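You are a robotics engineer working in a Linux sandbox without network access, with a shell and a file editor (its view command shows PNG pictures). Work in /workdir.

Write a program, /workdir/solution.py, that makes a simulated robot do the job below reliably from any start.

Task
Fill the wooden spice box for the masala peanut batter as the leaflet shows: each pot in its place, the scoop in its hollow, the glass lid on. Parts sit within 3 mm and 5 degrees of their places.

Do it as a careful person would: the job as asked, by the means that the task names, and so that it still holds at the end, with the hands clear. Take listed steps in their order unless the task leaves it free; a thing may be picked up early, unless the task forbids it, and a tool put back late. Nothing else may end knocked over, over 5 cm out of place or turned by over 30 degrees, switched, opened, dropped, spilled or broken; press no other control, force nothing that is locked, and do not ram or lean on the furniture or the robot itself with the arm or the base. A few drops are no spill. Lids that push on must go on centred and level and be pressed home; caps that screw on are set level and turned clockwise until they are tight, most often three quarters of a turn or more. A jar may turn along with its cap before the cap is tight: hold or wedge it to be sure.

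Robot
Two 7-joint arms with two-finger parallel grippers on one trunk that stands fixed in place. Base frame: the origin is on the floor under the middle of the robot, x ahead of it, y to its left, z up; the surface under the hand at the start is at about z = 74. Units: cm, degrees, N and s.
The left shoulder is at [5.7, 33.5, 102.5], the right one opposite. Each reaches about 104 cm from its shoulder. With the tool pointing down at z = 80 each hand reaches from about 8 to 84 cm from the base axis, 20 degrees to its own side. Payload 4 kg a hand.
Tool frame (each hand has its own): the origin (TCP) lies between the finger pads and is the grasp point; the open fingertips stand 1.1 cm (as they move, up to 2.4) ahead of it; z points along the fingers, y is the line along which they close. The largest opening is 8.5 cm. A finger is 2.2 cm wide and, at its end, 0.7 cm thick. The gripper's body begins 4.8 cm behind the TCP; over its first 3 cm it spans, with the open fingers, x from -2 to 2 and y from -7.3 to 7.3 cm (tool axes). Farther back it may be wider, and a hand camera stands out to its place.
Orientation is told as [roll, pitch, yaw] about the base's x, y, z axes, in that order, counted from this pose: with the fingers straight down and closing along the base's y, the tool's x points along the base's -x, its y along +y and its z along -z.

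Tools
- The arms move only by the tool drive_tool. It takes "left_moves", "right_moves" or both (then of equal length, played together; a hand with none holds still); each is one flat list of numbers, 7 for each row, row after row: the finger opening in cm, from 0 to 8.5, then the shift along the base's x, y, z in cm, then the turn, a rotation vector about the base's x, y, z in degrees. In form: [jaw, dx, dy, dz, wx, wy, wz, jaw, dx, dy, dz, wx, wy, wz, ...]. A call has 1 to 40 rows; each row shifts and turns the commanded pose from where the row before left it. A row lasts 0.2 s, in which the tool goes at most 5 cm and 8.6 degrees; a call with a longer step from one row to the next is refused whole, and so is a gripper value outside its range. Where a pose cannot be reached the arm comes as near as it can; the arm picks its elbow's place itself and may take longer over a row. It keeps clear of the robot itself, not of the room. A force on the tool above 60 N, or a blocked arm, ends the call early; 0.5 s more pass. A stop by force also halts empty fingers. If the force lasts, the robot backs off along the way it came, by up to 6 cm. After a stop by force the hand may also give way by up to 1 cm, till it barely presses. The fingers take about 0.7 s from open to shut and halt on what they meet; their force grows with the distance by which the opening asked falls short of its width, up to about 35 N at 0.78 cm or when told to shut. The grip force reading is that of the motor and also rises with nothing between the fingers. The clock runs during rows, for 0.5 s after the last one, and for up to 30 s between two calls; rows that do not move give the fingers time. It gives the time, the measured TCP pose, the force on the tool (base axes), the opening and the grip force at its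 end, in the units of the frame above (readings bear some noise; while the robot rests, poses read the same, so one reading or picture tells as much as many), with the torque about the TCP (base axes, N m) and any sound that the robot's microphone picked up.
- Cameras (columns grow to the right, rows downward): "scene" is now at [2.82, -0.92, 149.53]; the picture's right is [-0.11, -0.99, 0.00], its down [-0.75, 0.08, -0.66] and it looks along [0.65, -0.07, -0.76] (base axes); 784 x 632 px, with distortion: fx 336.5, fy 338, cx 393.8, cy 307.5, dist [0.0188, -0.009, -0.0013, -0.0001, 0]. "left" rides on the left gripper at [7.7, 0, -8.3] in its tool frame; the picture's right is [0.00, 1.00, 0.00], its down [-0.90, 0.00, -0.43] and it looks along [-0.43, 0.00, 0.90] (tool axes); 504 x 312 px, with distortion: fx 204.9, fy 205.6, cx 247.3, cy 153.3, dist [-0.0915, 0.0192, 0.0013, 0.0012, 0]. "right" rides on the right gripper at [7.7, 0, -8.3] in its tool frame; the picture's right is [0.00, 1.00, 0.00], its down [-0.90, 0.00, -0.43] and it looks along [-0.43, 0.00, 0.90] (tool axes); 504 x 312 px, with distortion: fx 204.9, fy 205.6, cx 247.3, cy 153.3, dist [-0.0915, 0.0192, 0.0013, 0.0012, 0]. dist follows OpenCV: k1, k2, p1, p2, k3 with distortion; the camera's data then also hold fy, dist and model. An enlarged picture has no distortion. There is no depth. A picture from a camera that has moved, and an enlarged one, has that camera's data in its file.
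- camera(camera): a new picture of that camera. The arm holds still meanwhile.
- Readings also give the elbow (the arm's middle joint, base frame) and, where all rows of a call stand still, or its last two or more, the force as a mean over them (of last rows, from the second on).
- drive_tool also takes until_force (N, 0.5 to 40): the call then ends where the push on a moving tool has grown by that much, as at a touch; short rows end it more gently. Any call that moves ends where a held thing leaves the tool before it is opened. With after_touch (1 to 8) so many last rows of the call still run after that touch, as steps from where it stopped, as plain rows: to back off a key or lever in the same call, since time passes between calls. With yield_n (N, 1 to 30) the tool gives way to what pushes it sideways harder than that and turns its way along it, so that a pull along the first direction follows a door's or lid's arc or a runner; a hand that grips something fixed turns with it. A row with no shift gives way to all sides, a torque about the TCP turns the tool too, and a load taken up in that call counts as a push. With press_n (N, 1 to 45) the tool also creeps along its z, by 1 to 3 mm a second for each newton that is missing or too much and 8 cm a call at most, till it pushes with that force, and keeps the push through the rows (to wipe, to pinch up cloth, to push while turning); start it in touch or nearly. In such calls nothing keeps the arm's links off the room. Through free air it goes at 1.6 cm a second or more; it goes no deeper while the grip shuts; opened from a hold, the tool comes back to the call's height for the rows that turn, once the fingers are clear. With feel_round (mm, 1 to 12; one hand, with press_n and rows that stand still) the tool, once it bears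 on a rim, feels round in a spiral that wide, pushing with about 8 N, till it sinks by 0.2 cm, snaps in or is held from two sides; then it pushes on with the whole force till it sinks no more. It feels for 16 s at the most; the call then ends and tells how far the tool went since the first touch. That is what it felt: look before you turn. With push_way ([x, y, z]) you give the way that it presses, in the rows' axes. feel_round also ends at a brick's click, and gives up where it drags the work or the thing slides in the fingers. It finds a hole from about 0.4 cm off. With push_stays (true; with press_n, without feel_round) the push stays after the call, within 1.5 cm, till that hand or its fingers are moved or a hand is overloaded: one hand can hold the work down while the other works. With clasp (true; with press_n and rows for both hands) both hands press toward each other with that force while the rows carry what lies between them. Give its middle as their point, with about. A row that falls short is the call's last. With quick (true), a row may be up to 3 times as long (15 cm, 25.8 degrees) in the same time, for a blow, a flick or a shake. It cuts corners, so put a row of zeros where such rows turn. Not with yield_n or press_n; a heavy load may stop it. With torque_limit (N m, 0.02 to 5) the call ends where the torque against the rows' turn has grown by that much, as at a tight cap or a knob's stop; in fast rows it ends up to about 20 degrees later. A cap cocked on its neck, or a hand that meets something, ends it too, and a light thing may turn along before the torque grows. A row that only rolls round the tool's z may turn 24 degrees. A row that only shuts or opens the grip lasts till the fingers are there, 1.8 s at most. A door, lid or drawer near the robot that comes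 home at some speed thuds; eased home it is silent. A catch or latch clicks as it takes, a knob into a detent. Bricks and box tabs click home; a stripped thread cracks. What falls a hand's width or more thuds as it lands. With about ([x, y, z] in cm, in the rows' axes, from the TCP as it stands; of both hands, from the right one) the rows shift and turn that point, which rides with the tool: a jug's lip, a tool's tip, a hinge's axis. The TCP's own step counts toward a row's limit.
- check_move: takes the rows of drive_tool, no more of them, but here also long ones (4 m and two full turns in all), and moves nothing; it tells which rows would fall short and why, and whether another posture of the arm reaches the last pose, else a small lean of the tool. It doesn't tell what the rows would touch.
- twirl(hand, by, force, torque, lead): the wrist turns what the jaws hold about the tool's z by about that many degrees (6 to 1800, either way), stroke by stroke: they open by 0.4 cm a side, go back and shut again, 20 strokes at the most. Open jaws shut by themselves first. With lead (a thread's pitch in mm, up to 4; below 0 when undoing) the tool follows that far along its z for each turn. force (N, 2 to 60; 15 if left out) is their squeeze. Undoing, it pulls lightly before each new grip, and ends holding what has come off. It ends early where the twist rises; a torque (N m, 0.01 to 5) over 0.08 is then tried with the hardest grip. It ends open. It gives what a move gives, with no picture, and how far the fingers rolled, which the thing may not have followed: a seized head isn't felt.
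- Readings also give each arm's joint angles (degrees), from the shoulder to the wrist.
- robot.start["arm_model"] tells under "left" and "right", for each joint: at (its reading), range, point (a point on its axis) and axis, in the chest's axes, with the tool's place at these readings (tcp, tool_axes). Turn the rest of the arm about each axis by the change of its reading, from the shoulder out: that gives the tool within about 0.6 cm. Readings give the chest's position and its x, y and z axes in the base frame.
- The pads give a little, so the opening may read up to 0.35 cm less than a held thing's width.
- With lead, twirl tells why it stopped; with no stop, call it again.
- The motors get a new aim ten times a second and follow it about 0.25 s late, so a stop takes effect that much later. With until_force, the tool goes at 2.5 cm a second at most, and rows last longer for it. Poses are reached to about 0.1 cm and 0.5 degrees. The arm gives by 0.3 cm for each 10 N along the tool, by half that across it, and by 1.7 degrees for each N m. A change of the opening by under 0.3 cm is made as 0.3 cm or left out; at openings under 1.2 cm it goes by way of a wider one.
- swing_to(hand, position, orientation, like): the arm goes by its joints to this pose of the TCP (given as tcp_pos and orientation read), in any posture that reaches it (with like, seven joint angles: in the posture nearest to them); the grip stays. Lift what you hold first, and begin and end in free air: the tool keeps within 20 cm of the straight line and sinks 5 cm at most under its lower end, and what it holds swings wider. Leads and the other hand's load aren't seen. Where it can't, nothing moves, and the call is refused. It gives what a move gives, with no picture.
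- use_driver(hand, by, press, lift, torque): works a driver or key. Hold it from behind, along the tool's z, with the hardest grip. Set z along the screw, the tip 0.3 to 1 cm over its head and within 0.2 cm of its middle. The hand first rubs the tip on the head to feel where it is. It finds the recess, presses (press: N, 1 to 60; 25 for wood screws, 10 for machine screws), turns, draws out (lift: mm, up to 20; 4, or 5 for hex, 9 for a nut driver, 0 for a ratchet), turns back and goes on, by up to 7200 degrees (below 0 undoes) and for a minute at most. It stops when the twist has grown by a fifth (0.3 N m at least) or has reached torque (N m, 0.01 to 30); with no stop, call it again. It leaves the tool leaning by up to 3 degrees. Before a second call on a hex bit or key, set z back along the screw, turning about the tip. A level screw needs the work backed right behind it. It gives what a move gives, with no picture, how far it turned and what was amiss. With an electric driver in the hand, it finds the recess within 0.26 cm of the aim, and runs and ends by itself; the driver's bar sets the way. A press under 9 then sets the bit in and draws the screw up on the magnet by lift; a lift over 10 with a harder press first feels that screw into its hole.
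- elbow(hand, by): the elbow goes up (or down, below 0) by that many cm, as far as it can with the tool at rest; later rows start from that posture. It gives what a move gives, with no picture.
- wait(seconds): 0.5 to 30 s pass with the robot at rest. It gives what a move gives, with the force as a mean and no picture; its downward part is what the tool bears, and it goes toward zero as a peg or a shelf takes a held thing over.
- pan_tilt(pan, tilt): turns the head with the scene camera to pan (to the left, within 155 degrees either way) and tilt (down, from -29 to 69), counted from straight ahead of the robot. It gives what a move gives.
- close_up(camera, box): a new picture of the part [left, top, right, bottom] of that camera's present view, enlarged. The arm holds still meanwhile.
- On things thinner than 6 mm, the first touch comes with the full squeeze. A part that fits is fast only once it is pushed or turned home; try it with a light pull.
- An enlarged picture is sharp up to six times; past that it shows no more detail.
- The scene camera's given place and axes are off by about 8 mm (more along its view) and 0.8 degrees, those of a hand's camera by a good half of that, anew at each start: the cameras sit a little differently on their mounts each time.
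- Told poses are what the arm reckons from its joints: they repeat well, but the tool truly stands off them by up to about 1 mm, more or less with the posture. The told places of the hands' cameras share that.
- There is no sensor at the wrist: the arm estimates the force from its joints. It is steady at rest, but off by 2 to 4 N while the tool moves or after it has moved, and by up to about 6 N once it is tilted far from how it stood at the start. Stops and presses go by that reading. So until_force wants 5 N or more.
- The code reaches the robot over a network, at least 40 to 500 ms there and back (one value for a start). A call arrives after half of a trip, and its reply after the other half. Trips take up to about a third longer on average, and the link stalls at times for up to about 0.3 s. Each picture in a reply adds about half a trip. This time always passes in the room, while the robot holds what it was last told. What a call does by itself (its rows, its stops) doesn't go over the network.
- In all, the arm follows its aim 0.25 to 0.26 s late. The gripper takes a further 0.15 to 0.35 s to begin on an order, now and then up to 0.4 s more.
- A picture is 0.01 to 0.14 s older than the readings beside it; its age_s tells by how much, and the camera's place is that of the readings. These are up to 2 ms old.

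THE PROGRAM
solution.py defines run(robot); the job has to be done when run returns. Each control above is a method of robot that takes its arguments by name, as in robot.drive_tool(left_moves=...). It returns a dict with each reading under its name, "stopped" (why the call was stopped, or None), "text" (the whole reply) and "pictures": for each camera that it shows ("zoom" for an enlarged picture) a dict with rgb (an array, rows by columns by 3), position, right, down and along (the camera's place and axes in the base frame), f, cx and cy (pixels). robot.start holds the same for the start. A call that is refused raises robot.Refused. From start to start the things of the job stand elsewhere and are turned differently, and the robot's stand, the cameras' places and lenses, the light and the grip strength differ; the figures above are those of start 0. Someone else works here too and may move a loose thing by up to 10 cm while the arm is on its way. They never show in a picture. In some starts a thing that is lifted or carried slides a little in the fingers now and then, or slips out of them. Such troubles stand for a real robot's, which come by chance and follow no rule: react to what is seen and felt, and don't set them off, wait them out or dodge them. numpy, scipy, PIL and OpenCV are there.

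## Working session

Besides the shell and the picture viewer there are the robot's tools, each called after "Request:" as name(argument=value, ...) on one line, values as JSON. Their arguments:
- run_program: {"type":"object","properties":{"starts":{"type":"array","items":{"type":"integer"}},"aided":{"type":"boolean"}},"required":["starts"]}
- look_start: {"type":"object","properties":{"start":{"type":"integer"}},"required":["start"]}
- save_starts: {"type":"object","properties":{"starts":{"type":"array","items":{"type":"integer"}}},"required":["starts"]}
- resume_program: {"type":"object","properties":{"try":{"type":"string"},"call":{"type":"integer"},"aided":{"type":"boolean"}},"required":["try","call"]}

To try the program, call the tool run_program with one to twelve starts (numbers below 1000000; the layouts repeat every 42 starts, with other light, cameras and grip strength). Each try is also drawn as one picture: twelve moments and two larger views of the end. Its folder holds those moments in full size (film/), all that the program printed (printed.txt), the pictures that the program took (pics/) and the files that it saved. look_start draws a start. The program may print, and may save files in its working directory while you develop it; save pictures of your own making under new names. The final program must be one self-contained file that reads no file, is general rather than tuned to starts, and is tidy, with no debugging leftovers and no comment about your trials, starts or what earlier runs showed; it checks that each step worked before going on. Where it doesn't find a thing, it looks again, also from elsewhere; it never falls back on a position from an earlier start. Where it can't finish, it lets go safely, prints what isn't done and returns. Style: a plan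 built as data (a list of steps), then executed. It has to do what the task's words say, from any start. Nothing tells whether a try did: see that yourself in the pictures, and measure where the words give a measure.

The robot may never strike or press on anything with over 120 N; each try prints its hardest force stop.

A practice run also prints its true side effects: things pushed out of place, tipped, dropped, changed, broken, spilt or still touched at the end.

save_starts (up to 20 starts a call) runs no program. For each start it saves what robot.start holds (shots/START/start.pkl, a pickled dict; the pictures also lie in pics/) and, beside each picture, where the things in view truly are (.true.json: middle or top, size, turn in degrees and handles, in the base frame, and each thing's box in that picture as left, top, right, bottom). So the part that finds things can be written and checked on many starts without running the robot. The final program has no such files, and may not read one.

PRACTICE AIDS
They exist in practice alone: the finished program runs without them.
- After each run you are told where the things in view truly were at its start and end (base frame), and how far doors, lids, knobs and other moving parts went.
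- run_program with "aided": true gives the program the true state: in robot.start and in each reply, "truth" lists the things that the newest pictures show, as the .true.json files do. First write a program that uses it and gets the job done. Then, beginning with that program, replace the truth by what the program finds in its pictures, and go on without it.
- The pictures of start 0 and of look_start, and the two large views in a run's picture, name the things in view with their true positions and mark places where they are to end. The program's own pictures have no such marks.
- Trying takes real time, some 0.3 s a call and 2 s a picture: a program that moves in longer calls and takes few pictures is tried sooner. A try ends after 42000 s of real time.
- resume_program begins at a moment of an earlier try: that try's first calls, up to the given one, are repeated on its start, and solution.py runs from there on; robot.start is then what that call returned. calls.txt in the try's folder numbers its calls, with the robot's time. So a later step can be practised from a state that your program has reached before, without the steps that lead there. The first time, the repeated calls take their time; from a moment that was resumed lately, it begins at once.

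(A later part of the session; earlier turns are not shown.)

```bash
cd /workdir; grep -n "== purple" runs/007_start3/printed.txt; sed -n '/== pink/,$p' runs/007_start3/printed.txt | cut -c1-330
```

```text
134:== purple right 0.01 [ 7. 15.  0.] [-1. 15.  0.] 7.2 True [0.0, 0.0, 0.0, 0.0, 0.0, 0.0]
== pink left 0.05 [-47.  20.  -0.] [-1. 20. -0.] 7.2 True [0.0, 0.0, 0.0, 0.0, 0.0, 0.0]
    drive l 10 220.9 [52.09, -20.43, 86.5] [-0.2, 20.1, 132.9] w 7.2 0.1 F [-0.6, 0.9, -2.7] J [48, 50, -3, 68, 5, 43, -6]   ('T', [72.7, -21.1, 77.1], -91.0, 0, 'in', [10.4, -14.6, 13.9])
    drive l 5 222.7 [52.02, -20.35, 82.09] [-0.2, 20.0, 132.9] w 7.2 0.1 F [-0.5, 2.0, -1.2] J [48, 53, -3, 70, 5, 38, -6]   ('T', [52.3, -20.7, 76.5], -137.0, 0, 'in', [-1.5, 0.1, 5.4])
    drive l 7 224.7 [52.06, -20.41, 79.38] [-0.2, 20.1, 132.9] w 7.2 0.1 F [-0.6, 1.2, -0.4] J [48, 55, -2, 71, 5, 34, -6]   ('T', [52.3, -20.7, 76.5], -137.0, 0, 'in', [-0.6, 0.0, 2.8])
    drive l 3 226.7 [52.06, -20.4, 79.4] [-0.2, 20.1, 132.9] w 4.8 28.6 F [-0.7, 1.6, 0.1] J [48, 55, -2, 71, 5, 34, -6]   ('T', [52.3, -20.7, 76.5], -137.0, 0, 'in', [-0.6, 0.0, 2.9])
    drive l 7 228.7 [52.04, -20.4, 86.77] [0.2, 19.9, 133.0] w 4.8 29.0 F [-0.9, 1.6, -1.7] J [48, 49, -4, 67, 5, 44, -6]   ('T', [52.3, -20.7, 83.9], -137.0, 1, 'in', [-0.6, 0.0, 2.8])
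    drive l 9 231.3 [59.87, -7.21, 86.77] [-0.1, 20.3, 179.0] w 4.8 28.4 F [-0.7, 1.2, -1.2] J [51, 48, 16, 71, 1, 46, -41]   ('T', [60.3, -7.2, 83.8], -91.0, 0, 'in', [-0.6, -0.0, 2.9])
held [60.27, -7.25, 81.37, -90.93, 0.22] [60.2, -7.2, 83.8] -91.0 0 [81.3, 86.3]
box [71.25, -14.13, 74.0, -0.92, 0.02] 0.94 47 [71.0, -14.3, 74.0, -1.0, 0.0]
    drive l 10 234.3 [66.02, -7.21, 83.2] [-0.1, 20.3, 178.9] w 4.8 28.2 F [-1.8, 1.9, -1.0] J [45, 57, 15, 59, 0, 49, -38]   ('T', [66.4, -7.3, 80.3], -91.0, 0, 'in', [-0.6, 0.1, 2.9])
    drive l 13 236.4 [65.99, -7.26, 82.37] [-0.1, 20.2, 178.9] w 4.8 28.9 F [-1.5, 1.4, -0.8] J [45, 57, 15, 59, 0, 48, -38] stopped in row 6 (left hand): the force on the tool changed   ('T', [66.4, -7.3, 79.5], -91.0, 0, 'in', [-0.6, 0.0, 2.8])
touch True [ 0.01 -0.05  2.37]
    drive l 3 238.0 [66.01, -7.27, 82.39] [-0.2, 20.2, 178.9] w 5.53 0.0 F [-1.0, 1.3, -0.6] J [45, 57, 15, 59, 0, 48, -38]   ('T', [66.2, -7.4, 77.1], -91.0, 0, 'in', [-1.6, 0.1, 5.0])
    drive l 7 240.1 [66.04, -7.16, 89.4] [-0.1, 20.2, 178.9] w 5.53 0.1 F [-0.9, 1.0, -0.9] J [45, 53, 15, 55, 0, 57, -37]   ('T', [66.2, -7.4, 77.1], -91.0, 0, 'in', [-4.1, 0.3, 11.6])
    drive l 3 241.7 [66.04, -7.16, 89.4] [-0.1, 20.2, 178.9] w 7.53 0.1 F [-0.7, 0.9, -0.6] J [45, 53, 15, 55, 0, 57, -37]   ('T', [66.2, -7.4, 77.1], -91.0, 0, 'in', [-4.1, 0.3, 11.6])
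placed [66.36, -7.25, 74.6, -0.92, 0.0] [66.2, -7.4, 77.1] -91.0 0 [74.6, 79.6]
    drive l 8 244.4 [50.68, 3.15, 97.0] [-0.2, 10.1, 146.0] w 7.53 0.1 F [-1.4, 1.7, -0.9] J [33, 28, 0, 86, 0, 57, 0]   ('T', [66.2, -7.4, 77.1], -91.0, 0, 'in', [15.0, 0.1, 22.9])
    swing l 0 248.2 [41.95, 54.07, 104.02] [0.3, 5.0, -154.9] w 7.53 0.0 F [-1.5, 1.0, -0.1] J [-31, 12, 0, 94, -1, 69, 6]   ('T', [66.2, -7.4, 77.1], -91.0, 0, 'in', [-6.4, 65.8, 26.8])
== purple right 0.01 [ 7. 15.  0.] [-1. 15.  0.] 7.2 True [0.0, 0.0, 0.0, 0.0, 0.0, 0.0]
    drive r 20 252.9 [65.29, 5.46, 87.05] [-0.1, 14.9, -173.2] w 7.2 0.2 F [-0.5, -1.6, 0.3] J [32, 54, -10, 55, 18, 59, -38]   ('T', [66.2, -7.4, 77.1], -91.0, 0, 'in', [-3.2, 12.9, 9.4])
    drive r 5 254.7 [65.35, 5.36, 82.9] [-0.2, 15.0, -173.2] w 7.2 0.1 F [1.3, -1.2, -0.3] J [32, 57, -9, 58, 19, 54, -39]   ('T', [65.6, 5.4, 77.3], 97.0, 0, 'in', [-1.2, 0.0, 5.5])
    drive r 7 256.7 [65.35, 5.4, 80.11] [-0.2, 15.0, -173.2] w 7.2 0.1 F [0.8, -1.3, 0.0] J [32, 59, -9, 59, 19, 50, -40]   ('T', [65.6, 5.4, 77.3], 97.0, 0, 'in', [-0.5, 0.0, 2.8])
    drive r 3 258.8 [65.32, 5.4, 80.17] [0.2, 15.0, -172.8] w 4.8 28.4 F [0.3, -0.4, -0.6] J [32, 59, -9, 59, 19, 51, -40]   ('T', [65.6, 5.4, 77.3], 97.0, 0, 'in', [-0.5, 0.0, 2.8])
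    drive r 7 260.8 [65.36, 5.4, 86.73] [0.1, 14.9, -172.8] w 4.8 29.0 F [-0.7, -0.7, -1.7] J [32, 54, -10, 55, 18, 58, -37]   ('T', [65.6, 5.4, 83.9], 97.0, 0, 'in', [-0.5, 0.0, 2.8])
    drive r 10 263.6 [59.92, -13.95, 86.69] [0.2, 15.2, 179.2] w 4.8 28.6 F [1.2, 0.4, -1.1] J [17, 37, -9, 92, 19, 39, -38]   ('T', [60.2, -13.9, 83.8], 89.0, 0, 'in', [-0.5, -0.1, 2.9])
held [60.22, -13.99, 81.32, 89.0, 0.2] [60.2, -13.9, 83.8] 89.0 0 [81.3, 86.3]
box [71.16, -14.36, 73.97, -0.92, 0.0] 0.9 27 [71.0, -14.3, 74.0, -1.0, 0.0]
    drive r 10 266.6 [65.83, -14.23, 83.12] [0.2, 15.1, 179.2] w 4.8 29.0 F [0.4, -0.9, -0.3] J [15, 46, -8, 81, 18, 40, -34]   ('T', [66.1, -14.2, 80.2], 89.0, 0, 'in', [-0.5, -0.0, 2.9])
    drive r 13 268.7 [65.81, -14.2, 82.23] [0.3, 15.0, 179.1] w 4.8 28.5 F [-1.5, -0.2, -0.3] J [16, 47, -8, 81, 18, 39, -34] stopped in row 6 (right hand): the force on the tool changed  ('T', [66.1, -14.2, 79.4], 89.0, 0, 'in', [-0.5, -0.0, 2.8])
touch True [-0.07  0.04  2.29]
    drive r 3 270.1 [65.83, -14.2, 82.28] [0.3, 15.0, 179.2] w 5.53 0.2 F [-0.8, 0.1, -0.1] J [16, 47, -8, 81, 18, 40, -34]   ('T', [65.6, -14.2, 78.7], 89.0, 14, 'in', [-1.1, -0.0, 3.4])
    drive r 7 272.1 [65.86, -14.23, 89.42] [0.2, 15.0, 179.1] w 5.53 0.1 F [0.1, -0.2, -1.9] J [15, 42, -10, 77, 16, 49, -32]   ('T', [65.6, -14.2, 78.7], 89.0, 14, 'in', [-3.0, -0.1, 10.3])
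    drive r 3 273.9 [65.86, -14.2, 89.4] [0.2, 15.0, 179.5] w 7.53 0.1 F [0.1, -0.3, -1.9] J [14, 42, -10, 77, 16, 49, -31]   ('T', [65.6, -14.2, 78.7], 89.0, 14, 'in', [-3.0, -0.0, 10.3])
placed [66.16, -14.28, 74.57, -0.92, 0.0] [65.6, -14.2, 78.7] 89.0 14 [75.7, 81.7]
    drive r 5 275.8 [57.25, -17.01, 97.01] [0.2, 10.0, -161.9] w 7.53 0.1 F [0.6, 0.4, -0.1] J [4, 29, -20, 85, 12, 58, -9]   ('T', [65.6, -14.2, 78.7], 89.0, 14, 'in', [5.5, -0.1, 19.6])
    swing r 0 278.3 [42.01, -54.04, 104.02] [0.0, 5.0, 155.1] w 7.53 0.1 F [-0.2, -0.4, -0.6] J [-33, 12, -3, 94, 0, 69, 6]   ('T', [65.6, -14.2, 78.7], 89.0, 14, 'in', [2.4, -46.1, 25.6])
== orange left 0.57 [-91.  45.   0.] [-91.  45.   0.] 7.2 True [0.1, 0.18, 0.09, 0.0, 0.28, 0.23]
    drive l 19 282.8 [72.7, 16.36, 87.03] [0.1, 44.9, 89.1] w 7.2 0.1 F [-0.8, 1.3, -1.9] J [-17, 70, -41, 46, -7, 71, 94]   ('T', [65.6, -14.2, 78.7], 89.0, 14, 'in', [15.8, 6.6, 27.6])
    drive l 5 284.6 [72.71, 16.37, 82.85] [0.1, 44.9, 89.1] w 7.2 0.0 F [-0.9, 1.2, -2.2] J [-17, 73, -41, 47, -7, 68, 96]   ('T', [72.7, 15.4, 77.3], -91.0, 0, 'in', [-3.2, -0.0, 4.6])
    drive l 8 286.8 [72.71, 16.4, 80.02] [0.1, 44.9, 89.1] w 7.2 0.1 F [-0.8, 1.4, -1.6] J [-17, 76, -40, 47, -6, 66, 97]   ('T', [72.7, 15.4, 77.3], -91.0, 0, 'in', [-1.2, -0.0, 2.6])
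    drive l 3 288.6 [72.74, 16.42, 80.07] [0.1, 44.9, 89.1] w 4.8 28.8 F [-0.7, 1.5, -1.4] J [-17, 76, -40, 47, -6, 66, 97]   ('T', [72.7, 15.4, 77.3], -91.0, 0, 'in', [-1.2, 0.0, 2.7])
    drive l 7 290.6 [72.76, 16.41, 86.7] [0.1, 44.9, 89.1] w 4.8 28.7 F [-0.8, 2.9, -1.2] J [-17, 70, -41, 46, -7, 71, 94]   ('T', [72.7, 15.4, 83.9], -91.0, 0, 'in', [-1.3, 0.0, 2.7])
    drive l 14 294.3 [66.31, -14.2, 87.22] [-0.6, 45.5, 88.9] w 4.8 28.4 F [0.8, 3.3, 4.7] J [9, 67, -39, 53, -9, 48, 76]   ('T', [66.3, -15.2, 84.5], -90.0, 1, 'in', [-1.2, 0.0, 2.6])
held [66.32, -15.28, 81.96, -90.71, 0.78] [66.3, -15.2, 84.5] -90.0 1 [82.0, 87.0]
box [71.17, -14.13, 73.95, -0.78, 0.01] 0.73 8 [71.0, -14.3, 74.0, -1.0, 0.0]
    drive l 10 297.3 [65.93, -19.9, 82.45] [0.5, 44.3, 89.4] w 4.8 28.3 F [-1.3, 1.8, -2.2] J [16, 74, -37, 44, -8, 48, 73]   ('T', [65.9, -20.2, 80.3], -92.0, 29, 'in', [-1.3, 0.0, 1.7])
    drive l 11 299.8 [65.97, -20.13, 81.01] [0.1, 44.8, 89.0] w 4.8 28.6 F [-0.6, 1.4, -0.6] J [16, 75, -37, 44, -8, 46, 74] stopped in row 9 (left hand): the force on the tool changed   ('T', [65.9, -20.5, 78.9], -91.0, 29, 'in', [-1.2, 0.1, 1.8])
touch True [-0.12 -0.07  1.17]
    drive l 3 301.4 [65.97, -19.94, 81.04] [0.1, 44.8, 89.0] w 5.47 0.0 F [0.7, 3.3, -2.0] J [16, 75, -37, 44, -8, 46, 74]   ('T', [65.9, -20.9, 78.1], -91.0, 50, 'in', [-1.4, 0.0, 2.8])
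    drive l 7 303.5 [65.96, -19.86, 88.08] [0.1, 44.8, 89.0] w 5.53 0.1 F [-0.9, 1.2, -1.8] J [16, 70, -37, 43, -8, 52, 70]   ('T', [65.9, -20.9, 78.1], -91.0, 50, 'in', [-6.3, 0.0, 7.8])
    drive l 3 305.1 [65.99, -19.85, 87.98] [0.1, 44.8, 89.0] w 7.53 0.0 F [-0.7, 1.6, -1.6] J [16, 70, -37, 43, -8, 52, 70]   ('T', [65.9, -20.9, 78.1], -91.0, 50, 'in', [-6.2, 0.1, 7.8])
placed [66.05, -21.08, 74.57, -0.92, 0.0] [65.9, -20.9, 78.1] -91.0 50 [74.6, 81.5]
    drive l 10 307.9 [46.36, -2.28, 97.08] [-0.2, 10.3, 138.3] w 7.53 0.1 F [-1.2, 0.7, -0.4] J [41, 27, 0, 86, 0, 56, 0]   ('T', [65.9, -20.9, 78.1], -91.0, 50, 'in', [23.1, 1.0, 23.5])
    swing l 0 311.9 [41.98, 54.02, 104.02] [0.3, 5.2, -155.1] w 7.53 0.0 F [-0.4, 0.5, 0.3] J [-31, 12, 0, 94, -1, 69, 6]   ('T', [65.9, -20.9, 78.1], -91.0, 50, 'in', [-12.2, 77.9, 25.3])
== scoop right 0.0 [88. 20.  0.] [89. 20.  0.] 3.4 True [0.0, 0.0, 0.0, 0.0, 0.0, 0.0]
    drive r 20 316.7 [58.9, 7.78, 84.62] [0.3, 20.0, -92.1] w 3.4 0.1 F [-1.0, -0.7, -0.7] J [14, 57, -37, 66, 18, 52, 45]   ('T', [65.9, -20.9, 78.1], -91.0, 50, 'in', [-28.9, 8.1, -3.5])
    drive r 5 318.6 [58.94, 7.76, 80.41] [0.3, 20.0, -92.1] w 3.4 0.0 F [0.2, -0.7, -0.5] J [14, 60, -36, 68, 19, 47, 46]   ('T', [58.9, 8.2, 75.6], -92.0, 0, 'in', [-1.2, -0.1, 4.7])
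    drive r 7 320.6 [58.87, 7.76, 77.63] [-0.2, 20.0, -91.8] w 3.4 0.0 F [1.0, 0.3, 0.3] J [14, 63, -35, 68, 20, 45, 46]   ('T', [58.9, 8.2, 75.6], -92.0, 0, 'in', [-0.3, 0.0, 2.1])
    drive r 3 322.6 [58.89, 7.77, 77.67] [-0.2, 20.0, -91.8] w 1.12 25.5 F [1.1, 0.2, 0.5] J [14, 63, -35, 68, 20, 45, 46]   ('T', [58.9, 8.2, 75.6], -92.0, 0, 'in', [-0.3, 0.0, 2.1])
    drive r 7 324.6 [58.88, 7.72, 84.84] [-0.2, 20.0, -91.8] w 1.12 25.9 F [-1.0, -1.5, -1.9] J [13, 57, -37, 66, 18, 53, 46]   ('T', [58.9, 8.1, 82.8], -92.0, 0, 'in', [-0.3, 0.0, 2.0])
    drive r 13 328.0 [61.54, -20.71, 84.79] [-0.1, 20.1, -91.4] w 1.12 25.6 F [-0.7, -0.3, -1.3] J [-20, 53, -43, 79, 16, 54, 72]   ('T', [61.5, -20.3, 82.7], -92.0, 0, 'in', [-0.3, -0.0, 2.1])
held [61.55, -20.28, 81.92, -91.63, 0.14] [61.5, -20.3, 82.8] -92.0 0 [81.9, 83.6]
box [71.17, -14.26, 73.91, -0.95, 0.02] 0.62 13 [71.0, -14.3, 74.0, -1.0, 0.0]
    drive r 10 331.1 [61.63, -14.51, 80.52] [-0.1, 20.1, -90.7] w 1.12 25.7 F [0.3, -0.4, -0.2] J [-13, 57, -40, 79, 18, 48, 67]   ('T', [61.6, -14.1, 78.5], -91.0, 0, 'in', [-0.3, -0.0, 2.0])
    drive r 6 332.9 [61.63, -14.5, 80.08] [0.3, 20.3, -90.6] w 1.12 25.4 F [-0.3, -0.6, -0.7] J [-13, 57, -41, 80, 19, 47, 66] stopped in row 5 (right hand): the force on the tool changed  ('T', [61.6, -14.1, 78.0], -91.0, 0, 'in', [-0.3, -0.0, 2.1])
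touch True [0.06 0.03 0.7 ]
    drive r 3 334.5 [61.55, -14.56, 80.11] [0.1, 19.9, -90.8] w 1.68 0.1 F [-2.4, -0.9, 0.5] J [-13, 57, -41, 80, 19, 48, 66]   ('T', [61.5, -14.2, 77.4], -91.0, 0, 'in', [-0.6, -0.1, 2.7])
    drive r 7 336.6 [61.56, -14.58, 87.12] [0.0, 19.9, -90.8] w 1.73 0.1 F [-0.8, -2.1, -1.6] J [-14, 52, -43, 77, 16, 56, 66]   ('T', [61.5, -14.2, 77.4], -91.0, 0, 'in', [-3.0, -0.1, 9.3])
    drive r 3 338.6 [61.57, -14.62, 87.15] [-0.1, 19.5, -90.8] w 7.53 0.2 F [-0.6, -1.4, -0.5] J [-13, 52, -43, 76, 16, 56, 66]   ('T', [61.5, -14.2, 77.4], -91.0, 0, 'in', [-2.9, -0.1, 9.3])
placed [61.57, -14.1, 76.51, -90.95, 0.0] [61.5, -14.2, 77.4] -91.0 0 [76.6, 78.2]
== lid right 0.1 [-30.  20.   0.] [59. 20. -0.] 5.5 True [0.0, 0.0, 0.0, 0.0, 0.0, 0.0]
    drive r 18 343.3 [73.73, -40.8, 89.0] [0.0, 19.8, 150.0] w 5.53 0.1 F [-0.8, -0.2, -0.2] J [2, 46, 8, 70, 4, 47, -29]   ('T', [61.5, -14.2, 77.4], -91.0, 0, 'in', [-26.4, -16.9, 2.8])
    drive r 5 345.1 [73.75, -40.8, 84.77] [0.0, 19.8, 150.0] w 5.53 0.0 F [-1.0, -0.2, 0.8] J [2, 49, 8, 72, 4, 42, -30]   ('T', [74.1, -41.0, 78.0], 0.0, 0, 'in', [-1.9, -0.0, 6.5])
    drive r 7 347.1 [73.73, -40.79, 82.04] [-0.2, 20.2, 149.9] w 5.53 0.1 F [-0.6, -1.4, 0.6] J [2, 51, 9, 74, 4, 37, -30]   ('T', [74.1, -41.0, 78.0], 0.0, 0, 'in', [-1.0, 0.0, 3.9])
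    drive r 3 349.1 [73.73, -40.78, 82.05] [-0.2, 20.2, 149.9] w 2.35 28.1 F [-0.5, -1.2, 0.2] J [2, 51, 9, 74, 4, 37, -30]   ('T', [74.1, -41.0, 78.0], 0.0, 0, 'in', [-1.0, 0.0, 3.9])
    drive r 7 351.1 [73.65, -40.76, 88.6] [-0.1, 20.0, 150.0] w 2.35 27.3 F [-0.8, -1.0, -4.8] J [2, 46, 9, 70, 4, 46, -29]   ('T', [74.0, -41.0, 84.6], 0.0, 0, 'in', [-1.0, 0.0, 3.9])
    drive r 15 354.9 [67.78, -19.84, 88.55] [-0.5, 19.8, -121.3] w 2.35 27.9 F [0.2, -1.6, -3.5] J [-13, 48, -33, 74, 11, 50, 45]   ('T', [67.8, -19.2, 84.6], 84.0, 9, 'in', [-0.8, -0.3, 3.9])
held [67.95, -19.5, 81.3, 178.9, 0.49] [67.8, -19.3, 84.6] 84.0 9 [79.1, 90.0]
box [71.09, -14.57, 73.91, -1.21, 0.0] 0.4 6 [71.0, -14.3, 74.0, -1.0, 0.0]
    drive r 7 357.1 [70.91, -14.65, 87.29] [-0.3, 20.2, -120.7] w 2.35 28.2 F [-0.2, -0.5, -2.6] J [-6, 53, -31, 65, 12, 52, 42]   ('T', [71.0, -14.2, 83.3], 85.0, 6, 'in', [-1.0, -0.1, 3.9])
    drive r 16 360.3 [70.96, -14.65, 84.95] [-0.2, 20.0, -121.1] w 2.35 27.4 F [-1.0, -0.4, -0.7] J [-5, 55, -30, 67, 12, 49, 41] stopped in row 12 (right hand): the force on the tool change  ('T', [71.0, -14.4, 80.9], 86.0, 2, 'in', [-1.2, -0.1, 3.9])
touch True [ 0.01 -0.03  1.79]
    drive r 3 361.9 [70.96, -14.64, 84.95] [-0.2, 20.0, -121.1] w 3.08 0.1 F [-0.9, -0.4, 0.8] J [-5, 55, -30, 67, 12, 49, 41]   ('T', [71.0, -14.4, 80.9], 86.0, 2, 'in', [-1.2, -0.1, 3.9])
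    drive r 7 363.9 [70.93, -14.59, 91.99] [-0.2, 20.0, -121.1] w 3.08 0.0 F [-0.2, -1.3, -1.8] J [-5, 50, -31, 62, 11, 58, 41]   ('T', [71.0, -14.4, 80.9], 86.0, 2, 'in', [-3.6, -0.0, 10.5])
    drive r 3 365.9 [70.92, -14.6, 91.95] [-0.2, 20.0, -121.1] w 7.53 0.1 F [-0.2, -1.3, -1.8] J [-5, 50, -31, 62, 11, 58, 41]   ('T', [71.0, -14.4, 80.9], 86.0, 2, 'in', [-3.6, 0.0, 10.5])
placed [71.17, -14.26, 75.91, -0.95, 0.0] [71.0, -14.4, 80.9] 86.0 2 [77.2, 84.6]
    drive r 8 368.3 [57.62, -18.44, 96.99] [-0.1, 10.1, -163.8] w 7.53 0.1 F [0.9, -1.1, 0.5] J [6, 28, -15, 86, 9, 57, -6]   ('T', [71.0, -14.4, 80.9], 86.0, 2, 'in', [10.9, -0.1, 18.3])
    swing r 0 371.5 [42.02, -53.93, 103.98] [0.0, 4.8, 155.3] w 7.53 0.1 F [0.2, -0.2, 0.8] J [-29, 12, 2, 94, -1, 69, 6]   ('T', [71.0, -14.4, 80.9], 86.0, 2, 'in', [7.8, -48.0, 23.8])
```

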